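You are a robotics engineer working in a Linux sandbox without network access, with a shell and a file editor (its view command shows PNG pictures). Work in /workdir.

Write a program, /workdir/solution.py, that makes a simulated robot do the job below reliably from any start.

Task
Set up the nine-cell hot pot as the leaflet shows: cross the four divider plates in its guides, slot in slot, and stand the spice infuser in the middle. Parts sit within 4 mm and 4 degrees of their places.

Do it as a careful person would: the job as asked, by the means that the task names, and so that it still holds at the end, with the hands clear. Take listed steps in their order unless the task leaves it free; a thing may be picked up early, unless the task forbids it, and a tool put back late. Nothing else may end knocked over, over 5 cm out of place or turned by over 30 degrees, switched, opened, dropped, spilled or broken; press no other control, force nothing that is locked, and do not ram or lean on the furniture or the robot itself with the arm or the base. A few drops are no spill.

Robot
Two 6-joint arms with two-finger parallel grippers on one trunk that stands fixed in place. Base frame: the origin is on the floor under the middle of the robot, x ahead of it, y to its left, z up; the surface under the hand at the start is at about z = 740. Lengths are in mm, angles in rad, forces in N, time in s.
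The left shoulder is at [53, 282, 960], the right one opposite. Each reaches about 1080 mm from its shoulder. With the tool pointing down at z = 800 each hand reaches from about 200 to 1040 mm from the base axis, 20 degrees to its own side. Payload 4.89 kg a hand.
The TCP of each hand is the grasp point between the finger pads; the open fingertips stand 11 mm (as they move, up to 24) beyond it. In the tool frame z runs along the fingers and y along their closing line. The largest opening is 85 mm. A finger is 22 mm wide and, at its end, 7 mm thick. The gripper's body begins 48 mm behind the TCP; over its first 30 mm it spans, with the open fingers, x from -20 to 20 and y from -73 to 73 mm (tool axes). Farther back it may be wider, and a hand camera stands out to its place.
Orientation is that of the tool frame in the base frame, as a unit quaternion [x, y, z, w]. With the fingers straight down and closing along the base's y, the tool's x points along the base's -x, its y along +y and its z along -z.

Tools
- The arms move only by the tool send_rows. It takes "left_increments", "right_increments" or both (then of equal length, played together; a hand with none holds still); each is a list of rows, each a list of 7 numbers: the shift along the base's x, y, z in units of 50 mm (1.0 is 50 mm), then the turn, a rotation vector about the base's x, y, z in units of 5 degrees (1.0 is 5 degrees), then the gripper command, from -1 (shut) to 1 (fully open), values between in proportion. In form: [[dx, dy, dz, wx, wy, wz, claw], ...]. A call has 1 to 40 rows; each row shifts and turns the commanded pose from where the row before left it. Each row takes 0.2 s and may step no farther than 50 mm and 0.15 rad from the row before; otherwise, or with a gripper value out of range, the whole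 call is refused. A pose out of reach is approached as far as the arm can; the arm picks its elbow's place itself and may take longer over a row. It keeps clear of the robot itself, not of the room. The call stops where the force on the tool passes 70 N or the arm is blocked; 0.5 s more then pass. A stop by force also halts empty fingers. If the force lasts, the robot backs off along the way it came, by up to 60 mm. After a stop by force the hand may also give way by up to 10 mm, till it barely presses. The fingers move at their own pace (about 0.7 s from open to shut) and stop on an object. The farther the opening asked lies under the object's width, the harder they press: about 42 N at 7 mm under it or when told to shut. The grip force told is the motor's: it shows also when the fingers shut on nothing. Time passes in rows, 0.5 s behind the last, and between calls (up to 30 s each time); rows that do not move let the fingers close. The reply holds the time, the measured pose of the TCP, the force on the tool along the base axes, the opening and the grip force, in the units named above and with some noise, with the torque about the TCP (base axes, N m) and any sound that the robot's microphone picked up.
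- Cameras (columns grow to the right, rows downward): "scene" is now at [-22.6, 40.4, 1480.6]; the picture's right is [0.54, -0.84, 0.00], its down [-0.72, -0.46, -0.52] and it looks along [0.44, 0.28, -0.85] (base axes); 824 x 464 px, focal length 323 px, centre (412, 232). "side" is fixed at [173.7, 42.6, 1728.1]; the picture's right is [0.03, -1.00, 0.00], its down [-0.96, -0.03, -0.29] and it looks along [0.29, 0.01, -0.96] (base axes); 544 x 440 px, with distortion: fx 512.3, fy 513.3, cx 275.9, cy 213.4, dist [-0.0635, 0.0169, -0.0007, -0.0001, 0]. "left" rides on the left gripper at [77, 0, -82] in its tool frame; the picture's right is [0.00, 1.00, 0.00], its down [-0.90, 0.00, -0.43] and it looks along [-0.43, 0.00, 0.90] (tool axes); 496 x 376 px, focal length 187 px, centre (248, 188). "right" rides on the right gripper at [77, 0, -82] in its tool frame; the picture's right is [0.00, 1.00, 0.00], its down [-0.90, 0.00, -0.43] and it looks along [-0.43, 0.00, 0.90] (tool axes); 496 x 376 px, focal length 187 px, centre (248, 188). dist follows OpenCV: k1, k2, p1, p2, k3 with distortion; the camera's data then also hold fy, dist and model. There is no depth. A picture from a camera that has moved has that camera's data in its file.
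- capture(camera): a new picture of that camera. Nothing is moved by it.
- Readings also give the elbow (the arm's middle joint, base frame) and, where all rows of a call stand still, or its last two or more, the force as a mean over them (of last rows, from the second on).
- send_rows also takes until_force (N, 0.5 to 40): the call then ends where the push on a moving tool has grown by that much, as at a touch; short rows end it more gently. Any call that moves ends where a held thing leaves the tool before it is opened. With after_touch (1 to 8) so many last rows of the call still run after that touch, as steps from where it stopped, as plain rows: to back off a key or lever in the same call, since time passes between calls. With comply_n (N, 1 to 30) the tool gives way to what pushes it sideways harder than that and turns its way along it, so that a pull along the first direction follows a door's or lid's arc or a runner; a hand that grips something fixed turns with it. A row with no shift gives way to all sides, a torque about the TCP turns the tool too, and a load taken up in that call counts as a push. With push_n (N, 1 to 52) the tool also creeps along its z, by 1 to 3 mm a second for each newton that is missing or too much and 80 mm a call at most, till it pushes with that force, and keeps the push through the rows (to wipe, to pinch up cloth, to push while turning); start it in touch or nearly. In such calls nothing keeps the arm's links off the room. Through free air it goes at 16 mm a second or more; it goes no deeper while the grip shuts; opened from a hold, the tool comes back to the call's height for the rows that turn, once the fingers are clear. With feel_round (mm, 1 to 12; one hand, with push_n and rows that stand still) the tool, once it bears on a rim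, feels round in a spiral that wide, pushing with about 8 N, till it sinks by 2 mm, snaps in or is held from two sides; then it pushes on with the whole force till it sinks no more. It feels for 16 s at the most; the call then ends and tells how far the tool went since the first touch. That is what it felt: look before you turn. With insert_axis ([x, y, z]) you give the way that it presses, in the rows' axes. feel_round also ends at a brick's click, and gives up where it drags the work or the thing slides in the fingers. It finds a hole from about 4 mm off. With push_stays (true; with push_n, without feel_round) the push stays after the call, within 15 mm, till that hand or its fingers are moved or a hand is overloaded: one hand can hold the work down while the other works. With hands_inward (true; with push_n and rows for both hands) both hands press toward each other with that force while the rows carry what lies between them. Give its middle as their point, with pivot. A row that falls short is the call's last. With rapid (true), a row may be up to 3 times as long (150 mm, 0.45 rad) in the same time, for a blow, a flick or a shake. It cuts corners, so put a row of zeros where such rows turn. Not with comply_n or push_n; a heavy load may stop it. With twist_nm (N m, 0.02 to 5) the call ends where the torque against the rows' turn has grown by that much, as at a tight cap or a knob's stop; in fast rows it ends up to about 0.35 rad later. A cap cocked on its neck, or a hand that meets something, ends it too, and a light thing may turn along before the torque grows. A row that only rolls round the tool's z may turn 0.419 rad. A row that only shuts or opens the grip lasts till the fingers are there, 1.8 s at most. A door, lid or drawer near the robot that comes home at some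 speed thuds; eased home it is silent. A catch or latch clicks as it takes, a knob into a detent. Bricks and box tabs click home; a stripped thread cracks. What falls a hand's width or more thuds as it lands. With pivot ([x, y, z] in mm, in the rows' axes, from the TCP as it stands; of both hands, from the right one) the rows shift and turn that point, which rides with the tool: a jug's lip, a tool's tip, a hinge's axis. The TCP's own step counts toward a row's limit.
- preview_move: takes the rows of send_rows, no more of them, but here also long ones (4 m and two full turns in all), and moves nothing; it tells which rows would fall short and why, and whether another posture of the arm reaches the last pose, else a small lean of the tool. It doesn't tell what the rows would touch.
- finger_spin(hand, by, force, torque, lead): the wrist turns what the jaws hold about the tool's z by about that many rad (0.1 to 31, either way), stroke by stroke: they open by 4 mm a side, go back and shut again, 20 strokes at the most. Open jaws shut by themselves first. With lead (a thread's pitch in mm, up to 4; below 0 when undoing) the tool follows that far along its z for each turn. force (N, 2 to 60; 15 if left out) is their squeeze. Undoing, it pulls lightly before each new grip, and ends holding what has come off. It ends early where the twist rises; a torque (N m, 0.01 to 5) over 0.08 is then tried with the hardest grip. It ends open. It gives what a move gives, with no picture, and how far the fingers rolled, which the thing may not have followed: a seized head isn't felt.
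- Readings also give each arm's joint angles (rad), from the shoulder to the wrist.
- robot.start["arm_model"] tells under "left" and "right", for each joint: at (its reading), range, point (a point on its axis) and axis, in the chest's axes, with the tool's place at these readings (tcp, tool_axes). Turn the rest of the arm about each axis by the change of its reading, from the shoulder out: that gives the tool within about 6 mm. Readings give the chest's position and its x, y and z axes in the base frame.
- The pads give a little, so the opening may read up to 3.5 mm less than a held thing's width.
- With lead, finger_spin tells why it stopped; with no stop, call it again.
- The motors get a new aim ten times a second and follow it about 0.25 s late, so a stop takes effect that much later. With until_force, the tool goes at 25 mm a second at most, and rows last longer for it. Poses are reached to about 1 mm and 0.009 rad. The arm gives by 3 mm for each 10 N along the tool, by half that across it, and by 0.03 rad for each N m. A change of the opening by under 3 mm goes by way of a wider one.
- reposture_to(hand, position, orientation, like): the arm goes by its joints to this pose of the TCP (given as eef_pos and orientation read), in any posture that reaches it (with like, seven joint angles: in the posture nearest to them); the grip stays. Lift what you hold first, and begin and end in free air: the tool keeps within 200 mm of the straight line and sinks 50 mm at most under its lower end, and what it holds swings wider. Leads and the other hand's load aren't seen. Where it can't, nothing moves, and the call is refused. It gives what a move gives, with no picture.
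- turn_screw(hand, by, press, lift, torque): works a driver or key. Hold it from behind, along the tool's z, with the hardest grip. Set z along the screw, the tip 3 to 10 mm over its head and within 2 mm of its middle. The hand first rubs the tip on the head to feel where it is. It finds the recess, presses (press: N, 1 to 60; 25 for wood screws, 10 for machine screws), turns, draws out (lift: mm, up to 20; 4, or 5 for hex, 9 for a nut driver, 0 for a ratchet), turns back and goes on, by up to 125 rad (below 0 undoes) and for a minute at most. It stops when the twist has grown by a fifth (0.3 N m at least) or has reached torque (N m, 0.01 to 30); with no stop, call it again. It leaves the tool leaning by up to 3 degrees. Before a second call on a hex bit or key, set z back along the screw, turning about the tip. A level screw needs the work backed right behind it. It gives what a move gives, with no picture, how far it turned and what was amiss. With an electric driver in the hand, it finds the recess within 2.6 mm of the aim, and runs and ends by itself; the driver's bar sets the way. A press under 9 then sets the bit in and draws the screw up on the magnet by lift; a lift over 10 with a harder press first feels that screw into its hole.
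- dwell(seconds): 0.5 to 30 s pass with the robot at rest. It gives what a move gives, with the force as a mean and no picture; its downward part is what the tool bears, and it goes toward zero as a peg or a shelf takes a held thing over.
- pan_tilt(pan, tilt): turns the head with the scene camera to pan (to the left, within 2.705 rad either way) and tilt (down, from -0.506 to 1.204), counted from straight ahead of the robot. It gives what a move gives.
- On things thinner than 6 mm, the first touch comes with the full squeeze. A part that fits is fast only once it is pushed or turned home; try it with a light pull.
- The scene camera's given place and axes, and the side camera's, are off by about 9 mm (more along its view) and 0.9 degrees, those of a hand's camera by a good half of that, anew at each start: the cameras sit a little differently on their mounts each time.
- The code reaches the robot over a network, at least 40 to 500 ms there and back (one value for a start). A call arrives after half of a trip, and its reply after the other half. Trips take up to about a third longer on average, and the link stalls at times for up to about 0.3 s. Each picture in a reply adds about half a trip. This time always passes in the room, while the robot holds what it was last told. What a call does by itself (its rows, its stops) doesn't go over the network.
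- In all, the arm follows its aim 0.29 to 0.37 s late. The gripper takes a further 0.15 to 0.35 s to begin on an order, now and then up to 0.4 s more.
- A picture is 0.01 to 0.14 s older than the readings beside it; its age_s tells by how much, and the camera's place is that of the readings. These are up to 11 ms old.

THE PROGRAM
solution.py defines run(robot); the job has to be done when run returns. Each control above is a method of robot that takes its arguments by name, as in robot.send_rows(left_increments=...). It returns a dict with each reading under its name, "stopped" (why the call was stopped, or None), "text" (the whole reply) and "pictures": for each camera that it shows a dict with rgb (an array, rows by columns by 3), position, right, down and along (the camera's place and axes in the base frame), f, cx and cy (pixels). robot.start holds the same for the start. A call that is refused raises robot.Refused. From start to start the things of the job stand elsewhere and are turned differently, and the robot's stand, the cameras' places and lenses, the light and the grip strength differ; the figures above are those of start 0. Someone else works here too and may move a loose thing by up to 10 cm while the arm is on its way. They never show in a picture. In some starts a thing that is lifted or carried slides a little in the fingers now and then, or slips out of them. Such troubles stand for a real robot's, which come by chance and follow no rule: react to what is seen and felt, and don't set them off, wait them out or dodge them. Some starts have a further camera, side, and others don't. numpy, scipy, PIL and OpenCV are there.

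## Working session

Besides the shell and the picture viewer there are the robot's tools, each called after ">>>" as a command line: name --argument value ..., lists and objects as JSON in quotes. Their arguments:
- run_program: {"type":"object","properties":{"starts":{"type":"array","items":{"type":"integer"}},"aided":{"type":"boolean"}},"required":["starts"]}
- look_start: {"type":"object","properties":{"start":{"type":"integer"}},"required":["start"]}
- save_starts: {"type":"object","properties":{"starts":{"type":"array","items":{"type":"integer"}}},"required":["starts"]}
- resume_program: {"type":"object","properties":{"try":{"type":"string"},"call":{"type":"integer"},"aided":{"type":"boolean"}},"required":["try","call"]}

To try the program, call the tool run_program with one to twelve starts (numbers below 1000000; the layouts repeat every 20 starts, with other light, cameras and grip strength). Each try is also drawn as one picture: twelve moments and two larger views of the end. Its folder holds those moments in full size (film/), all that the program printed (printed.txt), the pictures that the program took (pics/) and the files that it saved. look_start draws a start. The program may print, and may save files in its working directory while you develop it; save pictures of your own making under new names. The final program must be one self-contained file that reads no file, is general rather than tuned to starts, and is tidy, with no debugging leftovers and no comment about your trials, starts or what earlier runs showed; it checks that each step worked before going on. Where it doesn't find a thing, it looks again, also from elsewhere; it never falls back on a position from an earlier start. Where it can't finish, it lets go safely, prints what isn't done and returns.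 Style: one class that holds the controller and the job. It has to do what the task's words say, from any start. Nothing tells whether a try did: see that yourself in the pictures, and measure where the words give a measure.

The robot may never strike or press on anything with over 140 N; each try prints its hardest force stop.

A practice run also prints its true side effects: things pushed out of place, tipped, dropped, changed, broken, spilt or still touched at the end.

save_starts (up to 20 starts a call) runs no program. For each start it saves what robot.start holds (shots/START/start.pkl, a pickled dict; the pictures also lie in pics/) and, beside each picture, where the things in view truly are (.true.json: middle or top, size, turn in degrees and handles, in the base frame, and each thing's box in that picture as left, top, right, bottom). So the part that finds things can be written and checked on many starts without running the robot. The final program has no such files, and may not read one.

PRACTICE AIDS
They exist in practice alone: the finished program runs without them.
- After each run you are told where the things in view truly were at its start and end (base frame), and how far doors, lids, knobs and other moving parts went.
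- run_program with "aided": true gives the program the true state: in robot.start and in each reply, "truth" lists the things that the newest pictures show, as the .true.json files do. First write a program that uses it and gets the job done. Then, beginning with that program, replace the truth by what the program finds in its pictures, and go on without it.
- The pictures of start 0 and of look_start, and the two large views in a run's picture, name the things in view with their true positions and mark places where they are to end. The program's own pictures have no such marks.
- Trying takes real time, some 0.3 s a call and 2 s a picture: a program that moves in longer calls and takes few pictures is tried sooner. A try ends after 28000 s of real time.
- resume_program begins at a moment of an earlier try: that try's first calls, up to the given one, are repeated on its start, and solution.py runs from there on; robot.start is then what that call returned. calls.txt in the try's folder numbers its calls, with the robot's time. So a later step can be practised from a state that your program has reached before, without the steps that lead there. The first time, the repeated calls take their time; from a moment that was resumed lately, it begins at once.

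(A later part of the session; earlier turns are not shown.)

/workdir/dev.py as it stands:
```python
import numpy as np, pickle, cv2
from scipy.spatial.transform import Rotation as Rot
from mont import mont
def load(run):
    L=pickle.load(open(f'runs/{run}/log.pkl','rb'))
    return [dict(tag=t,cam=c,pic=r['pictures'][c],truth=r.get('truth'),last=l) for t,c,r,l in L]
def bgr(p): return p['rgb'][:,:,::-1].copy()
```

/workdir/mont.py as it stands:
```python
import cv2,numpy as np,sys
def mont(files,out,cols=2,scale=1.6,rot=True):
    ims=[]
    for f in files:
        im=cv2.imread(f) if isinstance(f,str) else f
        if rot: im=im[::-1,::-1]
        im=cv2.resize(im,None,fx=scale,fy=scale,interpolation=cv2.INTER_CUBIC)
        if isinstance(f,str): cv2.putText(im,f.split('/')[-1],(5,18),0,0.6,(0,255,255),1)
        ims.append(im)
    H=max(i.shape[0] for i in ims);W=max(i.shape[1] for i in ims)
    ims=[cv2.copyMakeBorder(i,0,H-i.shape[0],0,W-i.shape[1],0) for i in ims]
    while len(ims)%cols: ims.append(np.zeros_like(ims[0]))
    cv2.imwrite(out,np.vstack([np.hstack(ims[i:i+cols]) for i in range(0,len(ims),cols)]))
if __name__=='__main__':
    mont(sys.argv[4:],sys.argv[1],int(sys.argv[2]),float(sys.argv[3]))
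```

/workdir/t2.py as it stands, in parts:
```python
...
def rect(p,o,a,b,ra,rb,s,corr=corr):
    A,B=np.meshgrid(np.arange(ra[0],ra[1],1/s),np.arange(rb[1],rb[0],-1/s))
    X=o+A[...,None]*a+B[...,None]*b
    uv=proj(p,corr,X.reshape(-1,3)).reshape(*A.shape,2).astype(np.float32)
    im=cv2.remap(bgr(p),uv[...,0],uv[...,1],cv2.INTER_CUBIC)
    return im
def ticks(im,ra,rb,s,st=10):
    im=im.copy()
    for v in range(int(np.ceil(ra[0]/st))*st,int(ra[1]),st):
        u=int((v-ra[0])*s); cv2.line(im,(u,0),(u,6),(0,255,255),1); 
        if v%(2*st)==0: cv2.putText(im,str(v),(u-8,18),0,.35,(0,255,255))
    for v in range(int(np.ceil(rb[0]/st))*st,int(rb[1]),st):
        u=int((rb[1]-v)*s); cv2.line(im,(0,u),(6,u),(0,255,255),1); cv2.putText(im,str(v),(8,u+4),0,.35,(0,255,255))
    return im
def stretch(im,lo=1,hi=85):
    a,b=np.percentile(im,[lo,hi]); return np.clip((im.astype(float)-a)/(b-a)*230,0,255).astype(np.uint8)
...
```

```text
161.4 l grip [350. 384. 846.] err [-2.8 -1.3 -1.5] [-0.2  0.   0. ] False [0.9, 0.0, 0.4] [-0.03, 0.01, 0.02] 0.2 31.1 []
163.6 l  [346. 383. 959.] err [-1.4 -1.6 -1.3] [-0.1 -0.1  0. ] False [0.5, 0.7, 0.8] [0.0, -0.01, -0.01] 0.2 31.2 []
   TRUTH lifted [('squar', [402.0, 160.0, 785.0], -86.0, 0), ('plate', [383.0, -98.0, 758.0], -99.0, 0), ('spice', [326.0, 329.0, 792.0], -74.0, 0), ('divid', [394.0, 235.0, 782.0], -12.0, 18), ('divid', [404.0, 120.0, 784.0], 4.0, 0), ('divid', [363.0, 157.0, 832.0], 93.0, 174), ('divid', [442.0, 161.0, 836.0], 94.0, 173)]
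166.4 l  [402. 160. 959.] err [-3.6  1.4 -0.8] [-0.2 -0.2  0. ] False [0.3, -0.1, -0.1] [-0.02, 0.01, -0.03] 0.2 31.3 []
   TRUTH hover [('squar', [402.0, 160.0, 785.0], -86.0, 0), ('plate', [383.0, -98.0, 758.0], -99.0, 0), ('spice', [326.0, 329.0, 792.0], -74.0, 0), ('divid', [394.0, 235.0, 782.0], -12.0, 18), ('divid', [404.0, 120.0, 784.0], 4.0, 0), ('divid', [363.0, 157.0, 832.0], 93.0, 174), ('divid', [442.0, 161.0, 836.0], 94.0, 173)]
167.5 l  [402. 160. 939.] err [-3.6  1.1 -0.8] [-0.3 -0.2  0. ] False [0.0, -0.1, 0.0] [0.0, 0.0, 0.02] 0.2 31.4 []
168.4 l settle [402. 160. 939.] err [ 0.4 -0.2  0.2] [ 0.2 -0.1  0. ] False [0.1, 0.3, -0.2] [-0.02, -0.04, -0.04] 0.2 31.4 []
172.5 l  [402. 160. 859.] err [-1.7  1.3 -1.2] [-0.3 -0.1  0. ] False [0.4, 0.4, 0.6] [0.0, -0.01, 0.0] 0.2 31.5 []
173.5 l settle [402. 160. 859.] err [-0.2  0.2 -0.6] [0.2 0.  0. ] False [0.6, 0.9, 0.3] [0.0, 0.0, 0.0] 0.2 31.4 []
176.8 l  [402. 160. 835.] err [-0.7  1.2 -0.9] [-0.3 -0.1  0. ] False [0.5, -0.5, 0.1] [0.01, 0.05, 0.0] 0.2 31.5 []
178.3 l grip [402. 160. 835.] err [-0.7  1.3 -0.9] [-0.3 -0.1 -0. ] False [-0.6, 0.2, -0.6] [-0.01, -0.04, 0.01] 50.1 0.0 []
180.8 l  [402. 160. 980.] err [-0.1  0.4 -2.2] [-0.3 -0.2  0. ] False [0.4, -0.5, 0.3] [0.0, -0.02, 0.02] 50.1 0.1 []
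   TRUTH end [('squar', [402.0, 160.0, 785.0], -86.0, 0), ('plate', [383.0, -98.0, 758.0], -99.0, 0), ('spice', [326.0, 329.0, 792.0], -74.0, 0), ('divid', [394.0, 235.0, 782.0], -12.0, 18), ('divid', [404.0, 120.0, 784.0], 4.0, 0), ('divid', [363.0, 157.0, 832.0], 93.0, 174), ('divid', [442.0, 161.0, 836.0], 94.0, 173)]

start 11: the program ran to its end; ended at 191 s after 137 calls; force stops 0; side effects: none; picture: runs/007_start11/film.png
truly, at the start (base frame, mm): square pot middle [403.0, 174.0, 785.0], turned 91.0 degrees; divider plate middle [524.0, -100.0, 792.0], turned -19.0 degrees; divider plate middle [512.0, -134.0, 792.0], turned -19.0 degrees; divider plate middle [501.0, -168.0, 792.0], turned -19.0 degrees; divider plate middle [489.0, -203.0, 792.0], turned -19.0 degrees; spice infuser middle [377.0, 367.0, 792.0], turned 80.0 degrees; plate holder middle [507.0, -150.0, 758.0], turned -109.0 degrees; leaflet middle [778.0, 153.0, 873.0], turned -89.0 degrees
truly, at the end (base frame, mm): square pot middle [403.0, 174.0, 785.0], turned 91.0 degrees; divider plate middle [402.0, 214.0, 784.0], turned 1.0 degrees; divider plate middle [404.0, 134.0, 784.0], turned 1.0 degrees; divider plate middle [363.0, 173.0, 784.0], turned 91.0 degrees; divider plate middle [443.0, 175.0, 784.0], turned 91.0 degrees; spice infuser middle [402.0, 174.0, 796.0], turned 80.0 degrees; plate holder middle [506.0, -152.0, 758.0], turned -109.0 degrees; test key middle [492.0, -540.0, 811.0], slid to -0.0 (shut 0.0, open 3.0); leaflet middle [778.0, 153.0, 873.0], turned -89.0 degrees
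truly, parts that move: test key slides from 0 (shut) to 3 (open) mm: -0 at the start, -0 to -0 on the way, -0 at the end
.5  0.6] [ 0.   0.1 -0.1] False [0.9, -0.2, 0.2] [0.0, -0.01, 0.04] 50.5 0.0 []
172.5 l settle [377. 367. 844.] err [ 0.2  1.1 -1.4] [ 0.   0.2 -0.1] False [-0.4, -1.1, 0.2] [-0.01, -0.01, -0.02] 50.5 0.0 []
   HELD spice infuser [ 0.1  0.  50.7] 80.0 0
174.0 l grip [380. 368. 843.] err [-2.4  0.5 -0.7] [-0.   0.2  0.2] False [-0.3, -0.4, 0.5] [0.06, -0.03, 0.02] 21.4 44.8 []
175.9 l  [377. 367. 959.] err [-3.1  2.3 -1.5] [0.  0.2 0.3] False [-0.3, 0.3, -1.4] [0.04, -0.01, 0.04] 21.4 44.9 []
   TRUTH lifted [('squar', [403.0, 174.0, 785.0], 91.0, 0), ('plate', [506.0, -152.0, 758.0], -109.0, 0), ('spice', [374.0, 369.0, 907.0], 80.0, 0), ('divid', [402.0, 214.0, 784.0], 1.0, 0), ('divid', [404.0, 134.0, 784.0], 1.0, 0), ('divid', [363.0, 173.0, 784.0], 91.0, 180), ('divid', [443.0, 175.0, 784.0], 91.0, 180)]
178.3 l  [403. 174. 959.] err [-3.4 -0.5  0.6] [0.  0.2 0.3] False [-0.6, -0.4, -1.7] [0.04, 0.02, 0.03] 21.4 44.8 []
   TRUTH hover [('squar', [403.0, 174.0, 785.0], 91.0, 0), ('plate', [506.0, -152.0, 758.0], -109.0, 0), ('spice', [399.0, 173.0, 909.0], 80.0, 0), ('divid', [402.0, 214.0, 784.0], 1.0, 0), ('divid', [404.0, 134.0, 784.0], 1.0, 0), ('divid', [363.0, 173.0, 784.0], 91.0, 180), ('divid', [443.0, 175.0, 784.0], 91.0, 180)]
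179.3 l  [403. 174. 939.] err [-3.5  1.8  1.1] [0.  0.1 0.3] False [-0.6, 0.5, -1.9] [0.0, 0.0, 0.02] 21.4 45.2 []
180.2 l settle [403. 174. 939.] err [ 0.6 -0.2 -1.7] [ 0.   0.1 -0.2] False [-0.6, 0.1, -1.9] [-0.02, 0.0, -0.02] 21.4 45.1 []
184.2 l  [403. 174. 859.] err [-1.6  0.6 -1.2] [ 0.   0.1 -0.2] False [0.7, 1.7, -1.4] [0.05, -0.02, -0.04] 21.4 45.0 []
185.1 l settle [403. 174. 859.] err [ 0.6 -0.2  1. ] [0.  0.1 0.3] False [-0.2, 0.1, -0.3] [-0.01, -0.01, 0.01] 21.4 44.7 []
187.6 l  [403. 174. 835.] err [-1.4  0.  11.8] [0.1 0.1 0.3] True [-0.5, 0.2, 0.5] [0.03, -0.02, 0.0] 21.4 45.5 []
   MOVED spice infuser [377.0, 367.0, 792.0] 80.0 [402.0, 174.0, 796.0] 80.0 0
189.1 l grip [402. 174. 847.] err [ 0.9 -0.1 -0.2] [0. 0. 0.] False [0.2, -1.0, 0.2] [0.01, 0.01, -0.02] 50.2 0.0 []
191.2 l  [403. 174. 980.] err [-2.4  0.9  0.2] [-0.2  0.3 -0.2] False [-0.4, -0.4, 0.3] [-0.01, -0.04, 0.02] 50.2 0.0 []
   TRUTH end [('squar', [403.0, 174.0, 785.0], 91.0, 0), ('plate', [506.0, -152.0, 758.0], -109.0, 0), ('spice', [402.0, 174.0, 796.0], 80.0, 0), ('divid', [402.0, 214.0, 784.0], 1.0, 0), ('divid', [404.0, 134.0, 784.0], 1.0, 0), ('divid', [363.0, 173.0, 784.0], 91.0, 180), ('divid', [443.0, 175.0, 784.0], 91.0, 180)]

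start 12: the program ran to its end; ended at 132 s after 101 calls; force stops 0; side effects: none; picture: runs/007_start12/film.png
truly, at the start (base frame, mm): square pot middle [445.0, 174.0, 785.0], turned -90.0 degrees; divider plate middle [381.0, -25.0, 792.0], turned -4.0 degrees; divider plate middle [378.0, -61.0, 792.0], turned -4.0 degrees; divider plate middle [376.0, -97.0, 792.0], turned -4.0 degrees; divider plate middle [374.0, -133.0, 792.0], turned -4.0 degrees; spice infuser middle [334.0, 384.0, 792.0], turned -80.0 degrees; leaflet middle [710.0, 164.0, 873.0], turned -92.0 degrees; plate holder middle [377.0, -78.0, 758.0], turned -94.0 degrees; test key middle [442.0, -490.0, 811.0], slid to -0.0 (shut 0.0, open 3.0)
truly, at the end (base frame, mm): square pot middle [445.0, 174.0, 785.0], turned -90.0 degrees; divider plate middle [445.0, 214.0, 784.0], turned 0.0 degrees; divider plate middle [445.0, 135.0, 784.0], turned 0.0 degrees; divider plate middle [404.0, 175.0, 784.0], turned 90.0 degrees; divider plate middle [370.0, -135.0, 792.0], turned -3.0 degrees; spice infuser middle [334.0, 384.0, 792.0], turned -80.0 degrees; plate holder middle [378.0, -79.0, 758.0], turned -94.0 degrees; leaflet middle [710.0, 164.0, 873.0], turned -92.0 degrees; test key middle [442.0, -490.0, 811.0], slid to -0.0 (shut 0.0, open 3.0)
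truly, parts that move: test key slides from 0 (shut) to 3 (open) mm: -0 at the start, -0 to -0 on the way, -0 at the end
0], 0.0, 0), ('divid', [445.0, 135.0, 784.0], 0.0, 0), ('divid', [404.0, 175.0, 784.0], 90.0, 180), ('divid', [374.0, -134.0, 792.0], -4.0, 178)]
120.4 r  [376. -97. 962.] err [-0.8 -1.2  0. ] [ 0.   0.2 -0.4] False [0.2, -0.2, 0.0] [0.0, 0.0, -0.01] 25.9 0.0 []
121.7 r above [ 374. -134.  942.] err [-2.1 -0.9  0. ] [-0.1  0.2 -0.2] False [0.3, -0.2, 0.3] [0.03, -0.01, -0.02] 25.9 0.1 []
   TRUTH above [('squar', [445.0, 174.0, 785.0], -90.0, 0), ('plate', [377.0, -79.0, 758.0], -94.0, 0), ('spice', [334.0, 384.0, 792.0], -80.0, 0), ('divid', [445.0, 214.0, 784.0], 0.0, 0), ('divid', [445.0, 135.0, 784.0], 0.0, 0), ('divid', [404.0, 175.0, 784.0], 90.0, 180), ('divid', [374.0, -134.0, 792.0], -4.0, 178)]
123.0 r near [ 374. -134.  872.] err [-1.  -1.3  1.4] [-0.2  0.4 -0.2] False [-0.2, 0.7, 0.5] [0.01, 0.0, -0.01] 25.9 0.1 []
124.0 r settle [ 374. -134.  872.] err [ 0.8  0.2 -0.7] [-0.  -0.3  0.3] False [0.4, 1.4, 0.1] [-0.02, -0.03, -0.02] 25.9 0.2 []
126.6 r down [ 374. -134.  826.] err [-0.6  0.  -0.4] [-0.2  0.2 -0. ] False [1.3, -0.2, -0.1] [-0.01, -0.03, 0.02] 25.9 0.1 []
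   HELD divider plate [-0.5 -0.  33.7] -4.0 180
128.2 r grip [ 374. -134.  826.] err [-0.4  0.2 -0.3] [-0.2  0.2  0.1] False [-0.6, 0.2, -1.1] [0.03, -0.07, 0.03] 1.8 17.6 []
129.7 r lift [ 374. -134.  866.] err [ 0.4 -1.6  0.1] [-0.2  0.2 -0. ] False [0.0, -0.1, -2.5] [0.04, -0.02, 0.01] 1.8 17.6 []
131.1 r lift [ 374. -134.  925.] err [-0.8 -0.8  0. ] [-0.2  0.1 -0. ] False [-0.2, -0.2, 0.3] [0.02, -0.02, -0.01] 0.1 18.7 []
gap small
132.0 r carry [485. 174. 925.] err [-1.120e+02 -3.086e+02 -3.000e-01] [ -0.4   0.  -94. ] True [0.1, -0.3, 0.2] [-0.03, -0.01, -0.01] 0.1 18.8 ['stopped in row 1 (right hand): the held thing left the tool; the commanded pose is now the measured one']
   TRUTH hover [('squar', [445.0, 174.0, 785.0], -90.0, 0), ('plate', [378.0, -79.0, 758.0], -94.0, 0), ('spice', [334.0, 384.0, 792.0], -80.0, 0), ('divid', [445.0, 214.0, 784.0], 0.0, 0), ('divid', [445.0, 135.0, 784.0], 0.0, 0), ('divid', [404.0, 175.0, 784.0], 90.0, 180), ('divid', [370.0, -135.0, 792.0], -3.0, 176)]
   OFF [-0.5 -0.  33.7] [ 2.500e+00 -1.000e-01  1.327e+02] 176
LOST
   TRUTH lost [('squar', [445.0, 174.0, 785.0], -90.0, 0), ('plate', [378.0, -79.0, 758.0], -94.0, 0), ('spice', [334.0, 384.0, 792.0], -80.0, 0), ('divid', [445.0, 214.0, 784.0], 0.0, 0), ('divid', [445.0, 135.0, 784.0], 0.0, 0), ('divid', [404.0, 175.0, 784.0], 90.0, 180), ('divid', [370.0, -135.0, 792.0], -3.0, 176)]
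```

```bash
cd /workdir; ls runs
```

```text
002_start2
003_start0
004_start0
005_start0
006_start0
007_start1
007_start10
007_start11
007_start12
007_start2
007_start3
007_start4
007_start5
007_start6
007_start7
007_start8
007_start9
```

```bash
cd /workdir; cat > ev.py <<'EOF'
import pickle,sys,numpy as np
from scipy.spatial.transform import Rotation as Rot
for run in sys.argv[1:]:
    T=pickle.load(open(f'runs/{run}/trace.pkl','rb')); print('==',run)
    prev=None
    for r in T:
        for h in ('left','right'):
            if prev is not None and prev[h+'_finger_gap']>1 and r[h+'_finger_gap']<.6:
                th=r['truth']; th=th['things'] if isinstance(th,dict) else th
                q=np.array(r[h+'_eef_pos'])
                print(' lost',h,'t',prev['t'],'->',r['t'],np.round(prev[h+'_eef_pos']),np.round(q),'F',prev[h+'_finger_force'],str(r['stopped'])[:60],[l for l in r['text'].split('\n') if 'heard' in l])
        prev=r
EOF
python3 ev.py 007_start{1,2,3,4,5,6,7,8,9,10,11,12}; for s in 1 2 3 4 5 6 7 8 9 10 11 12; do echo "-- $s: $(ls runs/007_start$s/pics/*.png | wc -l) pics"; grep -E "MOVED (sq|spice)|OFF" runs/007_start$s/printed.txt | cut -c1-110; done
```

```text
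== 007_start1
 lost right t 128.9 -> 130.8 [ 494. -141.  826.] [ 494. -140.  866.] F 14.9 None []
== 007_start2
== 007_start3
== 007_start4
== 007_start5
 lost left t 167.6 -> 169.6 [345. 297. 843.] [345. 297. 960.] F 30.8 None ['heard: thud']
== 007_start6
== 007_start7
== 007_start8
== 007_start9
 lost right t 118.9 -> 120.7 [ 394. -143.  825.] [ 394. -142.  866.] F 33.9 None []
== 007_start10
 lost left t 159.7 -> 161.4 [347. 384. 845.] [347. 383. 845.] F 0.1 None []
== 007_start11
== 007_start12
 lost right t 129.7 -> 131.1 [ 374. -136.  866.] [ 373. -135.  925.] F 17.6 None []
-- 1: 33 pics
   OFF [-1.  -0.2 34.1] [-0.4 -0.2 34.3] 0
   OFF [-0.  -1.2 34.7] [ 0.6 -0.3 41.6] 0
   OFF [ 0.1  0.5 33.7] [-40.2 -40.  140.8] 0
-- 2: 46 pics
   OFF [ 0.3 -1.1 34.3] [ 0.2 -0.6 33.9] 0
   OFF [ 0.3 -0.8 34.2] [-0.1 -0.3 33.6] 0
   OFF [-0.4 -0.5 34.1] [ 0.5 -0.5 40.2] 180
   OFF [-0.7  0.6 33.7] [ 0.3  0.  40.8] 180
   MOVED spice infuser [437.0, 361.0, 792.0] -154.0 [381.0, 154.0, 796.0] -153.0 0
-- 3: 41 pics
   OFF [ 0.8 -0.2 34. ] [ 0.7  0.2 34. ] 2
   OFF [-0.4  0.8 34.1] [-0.8 -0.3 33.8] 1
   OFF [-0.8 -0.8 33. ] [-1.2  0.2 32.7] 180
   OFF [-0.7 -0.6 34.4] [ 0.5  0.3 41.6] 179
-- 4: 41 pics
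   OFF [-1.  -0.1 33.7] [-0.2  0.1 33.6] 0
   OFF [ 0.6 -0.9 33.3] [ 0.4  0.3 45.9] 0
   OFF [-0.1  0.1 33.8] [ 0.3  0.4 33.5] 179
   OFF [-0.1 -0.3 33.5] [ 0.3  0.3 37.6] 180
-- 5: 46 pics
   OFF [ 0.9 -0.5 34.2] [ 0.3 -0.3 34.3] 1
   OFF [-0.6  0.1 33.5] [-1.5  0.2 33.7] 0
   MOVED square pot [419.0, 59.0, 785.0] -87.0 [415.0, 86.0, 785.0] -82.0 0
   OFF [-0.5 -0.4 34.2] [ 2.   0.1 40.1] 178
   OFF [-0.7 -0.  33.5] [ 0.4  0.3 33.2] 179
   MOVED spice infuser [346.0, 297.0, 792.0] 72.0 [435.0, 338.0, 782.0] 129.0 106
   MOVED spice infuser [435.0, 338.0, 782.0] 129.0 [418.0, 330.0, 773.0] 114.0 89
-- 6: 46 pics
   OFF [-0.5 -1.1 33.9] [-0.3  0.1 33.8] 2
   OFF [-0.   0.4 34.1] [ 0.2 -0.1 33.7] 0
   OFF [ 0.8 -0.7 33.7] [ 0.6  0.3 44.5] 180
   OFF [-1.1 -0.7 34.1] [-0.9  0.2 40. ] 180
-- 7: 41 pics
   OFF [ 0.3 -0.5 34.5] [-0.3 -0.4 34.5] 0
   OFF [-0.2  0.3 35. ] [-0.  -0.9 34.8] 1
   OFF [ 1.   0.3 33.6] [ 1.6 -0.5 33.1] 180
   OFF [ 0.3  0.3 33.8] [ 0.9 -0.5 33.3] 180
-- 8: 46 pics
   OFF [-0.7  0.1 33.7] [-0.4 -0.1 34.1] 0
   OFF [ 1.  -0.2 33.7] [ 1.3 -0.1 33.9] 0
   OFF [-0.7 -0.  34.5] [-1.   0.1 35. ] 180
   OFF [ 0.5 -0.5 32.3] [ 1.2  0.2 32.8] 179
   MOVED spice infuser [480.0, 364.0, 792.0] -65.0 [433.0, 160.0, 796.0] -65.0 0
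-- 9: 33 pics
   OFF [ 0.4  0.  34.9] [ 0.5  0.2 34.4] 0
   OFF [-0.  -0.8 33.7] [ 0.  -0.  33.8] 0
   OFF [-1.1 -0.4 32.7] [ 38.6 -41.  141.5] 0
-- 10: 46 pics
   OFF [ 1.2  0.1 33.7] [ 0.9  0.3 33.8] 1
   OFF [ 0.7 -0.5 34.3] [ 1.1  0.1 34.6] 0
   OFF [-0.6  0.1 32.6] [-1.  -0.1 32.6] 180
   OFF [ 0.7  0.3 34.3] [ 1.   0.7 34.4] 179
   MOVED spice infuser [346.0, 383.0, 792.0] -77.0 [328.0, 335.0, 792.0] -76.0 0
   MOVED spice infuser [328.0, 335.0, 792.0] -76.0 [326.0, 329.0, 792.0] -74.0 0
-- 11: 46 pics
   OFF [ 0.3  0.6 33.6] [-0.1  0.1 34.2] 0
   OFF [ 0.4 -0.6 33.2] [ 0.1  0.4 33.1] 0
   OFF [-0.5  0.8 32.7] [-0.4  0.1 32.4] 180
   OFF [-0.1 -0.5 33.6] [ 0.1  0.3 34. ] 179
   MOVED spice infuser [377.0, 367.0, 792.0] 80.0 [402.0, 174.0, 796.0] 80.0 0
-- 12: 40 pics
   OFF [ 0.9 -0.1 35.8] [ 1.4  0.3 39.9] 0
   OFF [-0.6 -0.8 34.4] [-1.2  0.3 34.2] 0
   OFF [-0.7  0.6 33.8] [-0.6  0.5 34.1] 180
   OFF [-0.5 -0.  33.7] [ 2.500e+00 -1.000e-01  1.327e+02] 176
```

```bash
cd /workdir; cat > tr.py <<'EOF'
import pickle,sys,numpy as np
T=pickle.load(open(f'runs/{sys.argv[1]}/trace.pkl','rb')); a,b=float(sys.argv[2]),float(sys.argv[3]); h=sys.argv[4] if len(sys.argv)>4 else 'right'
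last={}
for r in T:
    th=r['truth']; th=th['things'] if isinstance(th,dict) else th
    th=[t for t in th if t['name'][:4] in('divi','squa','spic')]
    cur={(t['name'][:3],*[int(c) for c in t['centre']],int(t['yaw']),t['tilt']) for t in th}
    if a<=r['t']<=b: print(r['t'],r[h+'_eef_pos'],r[h+'_ft_force'],r[h+'_wrist_torque'],r[h+'_finger_gap'],'STOP' if r['stopped'] else '',sorted(cur-set(last)))
    last=cur
EOF
echo 8; python3 tr.py 007_start8 48 85;echo 10;  python3 tr.py 007_start10 46 80; echo 5; python3 tr.py 007_start5 76 100
```

```text
8
51.0 [435.7, 198.2, 925.1] [-0.3, 0.6, -3.0] [-0.03, 0.01, 0.02] 1.8  [('div', 436, 198, 891, 1, 0)]
52.9 [435.7, 198.0, 908.1] [-0.3, 0.6, -2.8] [0.0, -0.04, 0.01] 1.8  [('div', 437, 198, 874, 1, 0)]
54.6 [434.6, 198.7, 893.7] [-4.8, -0.6, 0.8] [-0.02, -0.04, -0.02] 1.8  [('div', 436, 198, 860, 1, 2)]
56.9 [432.6, 198.4, 873.7] [-0.3, -0.7, -2.9] [-0.01, -0.05, 0.03] 1.8 STOP [('div', 434, 198, 841, 1, 13)]
58.3 [432.6, 198.5, 873.8] [1.2, 1.0, -0.4] [-0.01, 0.0, 0.0] 26.2  [('div', 435, 198, 840, 1, 13)]
60.2 [435.6, 198.7, 960.0] [0.2, 0.0, -0.5] [-0.02, -0.01, 0.0] 26.2  []
62.8 [344.1, -49.2, 963.3] [0.2, -0.1, 0.7] [0.01, 0.06, 0.0] 26.2  []
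64.4 [340.4, -85.6, 943.1] [-0.3, -0.6, 0.1] [0.0, 0.01, 0.0] 26.2  []
66.0 [339.9, -85.0, 873.7] [-0.2, 0.2, 0.5] [0.06, -0.01, 0.0] 26.2  []
69.0 [339.4, -85.0, 827.3] [0.2, -0.4, -0.3] [-0.04, 0.0, 0.05] 26.2  []
70.0 [342.1, -86.4, 825.5] [-0.3, -0.3, 0.2] [0.03, -0.03, 0.0] 26.2  []
71.7 [342.2, -85.9, 825.7] [1.1, 1.6, 0.2] [0.1, 0.01, -0.12] 2.1  [('div', 341, -86, 792, -6, 0)]
73.5 [340.7, -85.3, 867.0] [0.3, 0.2, -3.0] [0.0, 0.01, 0.01] 2.1  [('div', 340, -85, 834, -6, 0)]
75.0 [341.4, -85.5, 925.3] [0.0, -0.5, -1.9] [0.0, -0.01, 0.01] 2.1  [('div', 340, -85, 892, -6, 0)]
78.2 [437.4, 117.1, 924.9] [-0.1, -0.5, -2.6] [-0.01, 0.01, 0.0] 2.1  [('div', 436, 117, 891, 1, 0)]
80.1 [438.4, 117.2, 908.3] [0.0, 0.4, -3.5] [-0.01, -0.02, 0.01] 2.1  [('div', 437, 117, 875, 1, 0)]
81.8 [438.1, 118.3, 892.6] [-0.3, -1.0, -2.1] [-0.02, -0.01, -0.03] 2.1  [('div', 437, 118, 859, 1, 0)]
84.0 [438.6, 118.1, 864.4] [-0.1, -0.5, -3.3] [0.01, -0.01, 0.01] 2.1  [('div', 438, 118, 831, 1, 0)]
10
48.6 [399.1, 199.8, 925.8] [0.3, 0.0, -2.9] [0.01, 0.01, 0.01] 1.7  [('div', 398, 200, 892, 4, 1)]
50.0 [399.4, 199.7, 907.5] [0.4, -0.3, -2.5] [-0.01, 0.03, -0.01] 1.7  [('div', 398, 200, 874, 4, 1)]
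51.5 [401.0, 200.6, 894.1] [3.2, -0.7, 0.8] [-0.05, 0.33, -0.03] 1.7  [('div', 399, 200, 860, 4, 2)]
52.5 [401.1, 199.8, 891.6] [6.0, -0.8, 2.9] [-0.05, 0.27, 0.06] 1.7  [('div', 400, 200, 858, 4, 3)]
53.4 [401.0, 200.4, 891.5] [6.3, 0.3, 0.4] [-0.03, -0.01, 0.04] 1.7  []
55.4 [403.5, 200.9, 876.6] [0.6, 1.1, -2.3] [0.04, -0.02, 0.01] 1.7 STOP [('div', 401, 200, 844, 4, 10)]
56.7 [403.5, 200.9, 876.6] [-0.4, 0.0, -0.1] [-0.03, -0.04, -0.02] 26.0  [('div', 401, 200, 843, 4, 10)]
58.5 [398.5, 199.5, 959.6] [-0.2, -0.6, 0.8] [-0.01, -0.03, 0.03] 26.0  []
60.8 [389.5, -46.5, 962.7] [-0.5, -0.9, -0.6] [0.0, 0.02, -0.01] 26.0  []
62.1 [384.8, -81.7, 942.4] [-0.4, -0.1, 0.2] [-0.01, 0.04, -0.02] 26.0  []
63.4 [385.5, -81.0, 873.3] [-0.1, -0.7, 0.9] [0.02, -0.01, 0.03] 26.0  []
66.1 [384.6, -80.4, 826.3] [0.7, 0.4, -0.1] [-0.01, 0.03, -0.01] 26.0  []
67.0 [386.8, -79.7, 826.3] [-0.3, 0.3, 1.2] [0.01, 0.0, 0.04] 26.0  []
68.5 [386.8, -79.8, 826.3] [0.2, -0.6, -0.2] [-0.03, 0.06, 0.01] 1.9  []
70.2 [385.5, -80.3, 866.3] [0.6, -0.9, -2.0] [0.02, -0.02, 0.0] 1.9  [('div', 384, -80, 832, -9, 0)]
71.6 [384.6, -80.7, 924.3] [-0.1, -0.8, -2.7] [0.01, 0.02, 0.0] 1.9  [('div', 383, -81, 890, -9, 0)]
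74.3 [405.1, 119.0, 923.6] [0.4, 1.1, -3.1] [-0.01, 0.0, 0.01] 1.9  [('div', 404, 119, 889, 4, 0)]
75.7 [405.4, 119.0, 908.5] [-1.2, 0.9, -3.1] [0.0, -0.03, 0.02] 1.9  [('div', 404, 119, 874, 4, 0)]
77.3 [404.2, 118.9, 891.9] [0.6, 0.0, -2.7] [0.02, 0.02, 0.01] 1.9  [('div', 403, 119, 857, 4, 0)]
78.2 [406.1, 120.3, 893.0] [0.0, -0.4, -3.1] [-0.01, 0.0, -0.03] 1.9  [('div', 405, 120, 859, 4, 0)]
5
77.1 [490.3, -185.4, 825.5] [-1.6, 1.8, 2.1] [0.06, 0.25, -0.06] 1.8  [('div', 491, -185, 792, 12, 1), ('div', 499, -221, 792, 12, 178), ('div', 506, -256, 792, 12, 178)]
78.7 [490.6, -185.9, 865.3] [0.0, 0.0, -3.6] [0.01, 0.0, 0.0] 1.8  [('div', 492, -185, 832, 12, 0)]
80.2 [490.7, -185.7, 924.9] [-0.2, -0.2, -2.8] [-0.02, 0.03, -0.01] 1.8  [('div', 492, -185, 891, 12, 0)]
83.2 [420.5, 18.9, 924.7] [0.1, -0.3, -2.1] [-0.05, 0.01, -0.02] 1.8  [('div', 422, 19, 891, 3, 0)]
85.2 [418.8, 18.5, 907.1] [0.5, -0.8, -2.1] [0.0, -0.01, -0.02] 1.8  [('div', 420, 18, 873, 3, 0)]
86.9 [420.2, 19.5, 893.2] [3.6, 0.8, -0.1] [-0.02, 0.17, 0.0] 1.8  [('div', 421, 19, 859, 3, 2)]
89.0 [422.7, 19.6, 877.2] [-0.2, 0.4, -3.0] [0.04, -0.03, 0.0] 1.8 STOP [('div', 417, 99, 784, 3, 0), ('div', 423, 19, 844, 3, 10)]
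90.6 [422.7, 19.6, 877.4] [0.1, -0.2, 1.0] [0.03, -0.01, -0.01] 25.9  [('div', 423, 20, 843, 3, 10)]
92.5 [420.4, 19.6, 959.8] [-0.3, -0.8, 0.3] [-0.04, 0.0, 0.01] 25.9  []
95.5 [499.3, -221.5, 942.7] [-0.2, -0.6, -0.3] [0.02, 0.05, -0.01] 25.9  []
97.1 [498.7, -221.5, 872.2] [0.9, -0.6, -0.4] [-0.04, -0.01, 0.0] 25.9  []
```

```bash
cd /workdir; python3 -c "
from dev import *
ims=[]
for s in (3,4,6,7):
    L=load(f'007_start{s}')
    print(s,[(v['tag'],round(v['pic']['rgb'].mean()),len(v['truth'])) for v in L[-4:]])
L3=load('007_start3');L5=load('007_start5');L8=load('007_start8')
mont([bgr(L3[-2]['pic']),bgr(L5[-3]['pic']),bgr(L8[-1]['pic'])],'tmp/a.png',3,1)
"; ls runs/007_start3/film; du -sh runs; df -h /workdir | tail -1
```

```text
3 [('hover', 115, 8), ('hover', 107, 8), ('after', 112, 0), ('find', 137, 0)]
4 [('hover', 97, 8), ('hover', 112, 8), ('after', 99, 0), ('find', 129, 0)]
6 [('inf near', 90, 9), ('inf lifted', 98, 9), ('inf hover', 119, 9), ('end', 117, 0)]
7 [('hover', 105, 8), ('hover', 102, 8), ('after', 102, 0), ('find', 107, 0)]
00_0s.png
01_14s.png
02_26s.png
03_42s.png
04_52s.png
05_73s.png
06_83s.png
07_97s.png
08_109s.png
09_132s.png
10_149s.png
11_164s.png
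580M	runs
/dev/vda        252G  2.0G   80G   3% /
```

View /workdir/tmp/a.png

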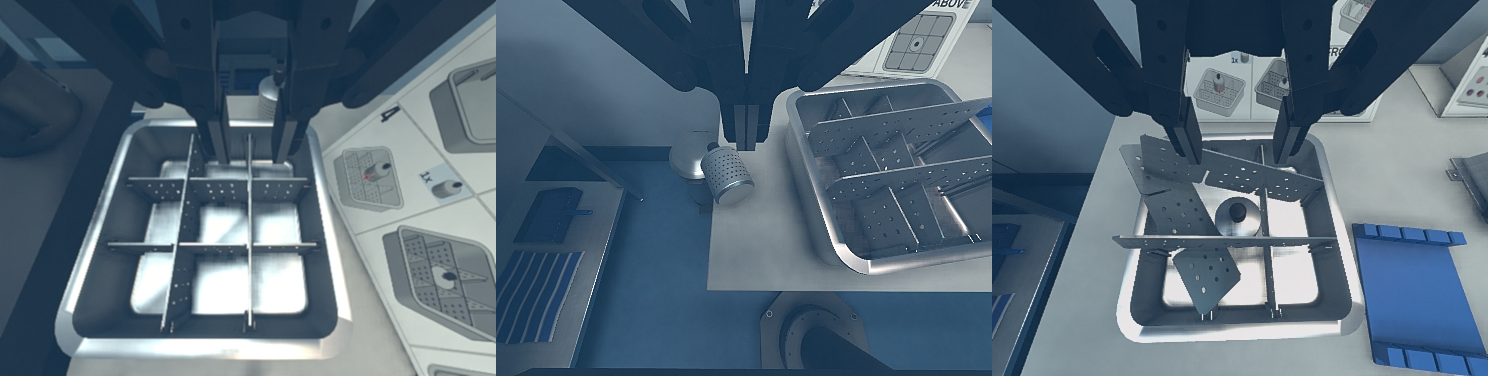

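```bash
cd /workdir; cat > t3.py <<'EOF'
from t2 import *
# gripper silhouettes over starts: max brightness across pictures with the same gap
ims=[]
for lo,hi in ((0,4),(24,28),(80,90)):
    cnt=np.zeros((376,496)); n=0
    for s in range(1,13):
        L=load(f'007_start{s}')
        for cam in ('left','right'):
            P=[v['pic']['rgb'].mean(2) for v in L if v['cam']==cam and lo<=v['last'][cam+'_finger_gap']<=hi]
            if len(P)<3: continue
            m=np.max(P,0); dark=m<np.median(m[340:,150:180])+22
            cnt+=cv2.morphologyEx(dark.astype(np.uint8),cv2.MORPH_OPEN,np.ones((5,5))); n+=1
    im=cv2.applyColorMap((np.sqrt(cnt/n)*255).astype(np.uint8),cv2.COLORMAP_BONE)[150:]
    for u in range(0,496,50): cv2.line(im,(u,0),(u,226),(0,120,0)); cv2.putText(im,str(u),(u+2,10),0,.35,(0,255,255))
    for v in range(200,376,50): cv2.line(im,(0,v-150),(496,v-150),(0,120,0)); cv2.putText(im,str(v),(2,v-152),0,.35,(0,255,255))
    ims.append(im)
top=np.hstack(ims)
L=load('004_start0'); L6=load('006_start0')
a=ticks(stretch(rect(L[23]['pic'],np.array([375,374,0]),np.array([1,0,0]),np.array([0,0,1]),(-45,45),(730,855),4,np.zeros(6)),1,99),(-45,45),(730,855),4)
Rz=Rot.from_euler('z',-4,degrees=True).as_matrix()
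v=[v for v in L6 if v['tag']=='near'][3]
b=ticks(stretch(rect(v['pic'],np.array([418,-91.5,776]),Rz[:,1],Rz[:,0],(-85,85),(-104,104),2.4),1,99),(-85,85),(-104,104),2.4)
v=[v for v in L6 if v['tag']=='lifted'][3]
c=ticks(stretch(rect(v['pic'],np.array([418,-94,752]),Rz[:,1],Rz[:,0],(-85,85),(-104,104),2.4),1,99),(-85,85),(-104,104),2.4)
d=ticks(stretch(rect(L[19]['pic'],np.array([418,-89,0])-Rz[:,1]*75,Rz[:,0],Rz[:,2],(-10,110),(735,790),2.6),1,99),(-10,110),(735,790),2.6)
H=500
row=np.hstack([cv2.copyMakeBorder(i,0,H-i.shape[0],0,0,0) for i in (a,b,c,d)])
W=max(row.shape[1],top.shape[1])
cv2.imwrite('tmp/a.png',np.vstack([cv2.copyMakeBorder(i,0,0,0,W-i.shape[1],0) for i in (top,row)]))
EOF
python3 t3.py
```

```text
(no output)
```

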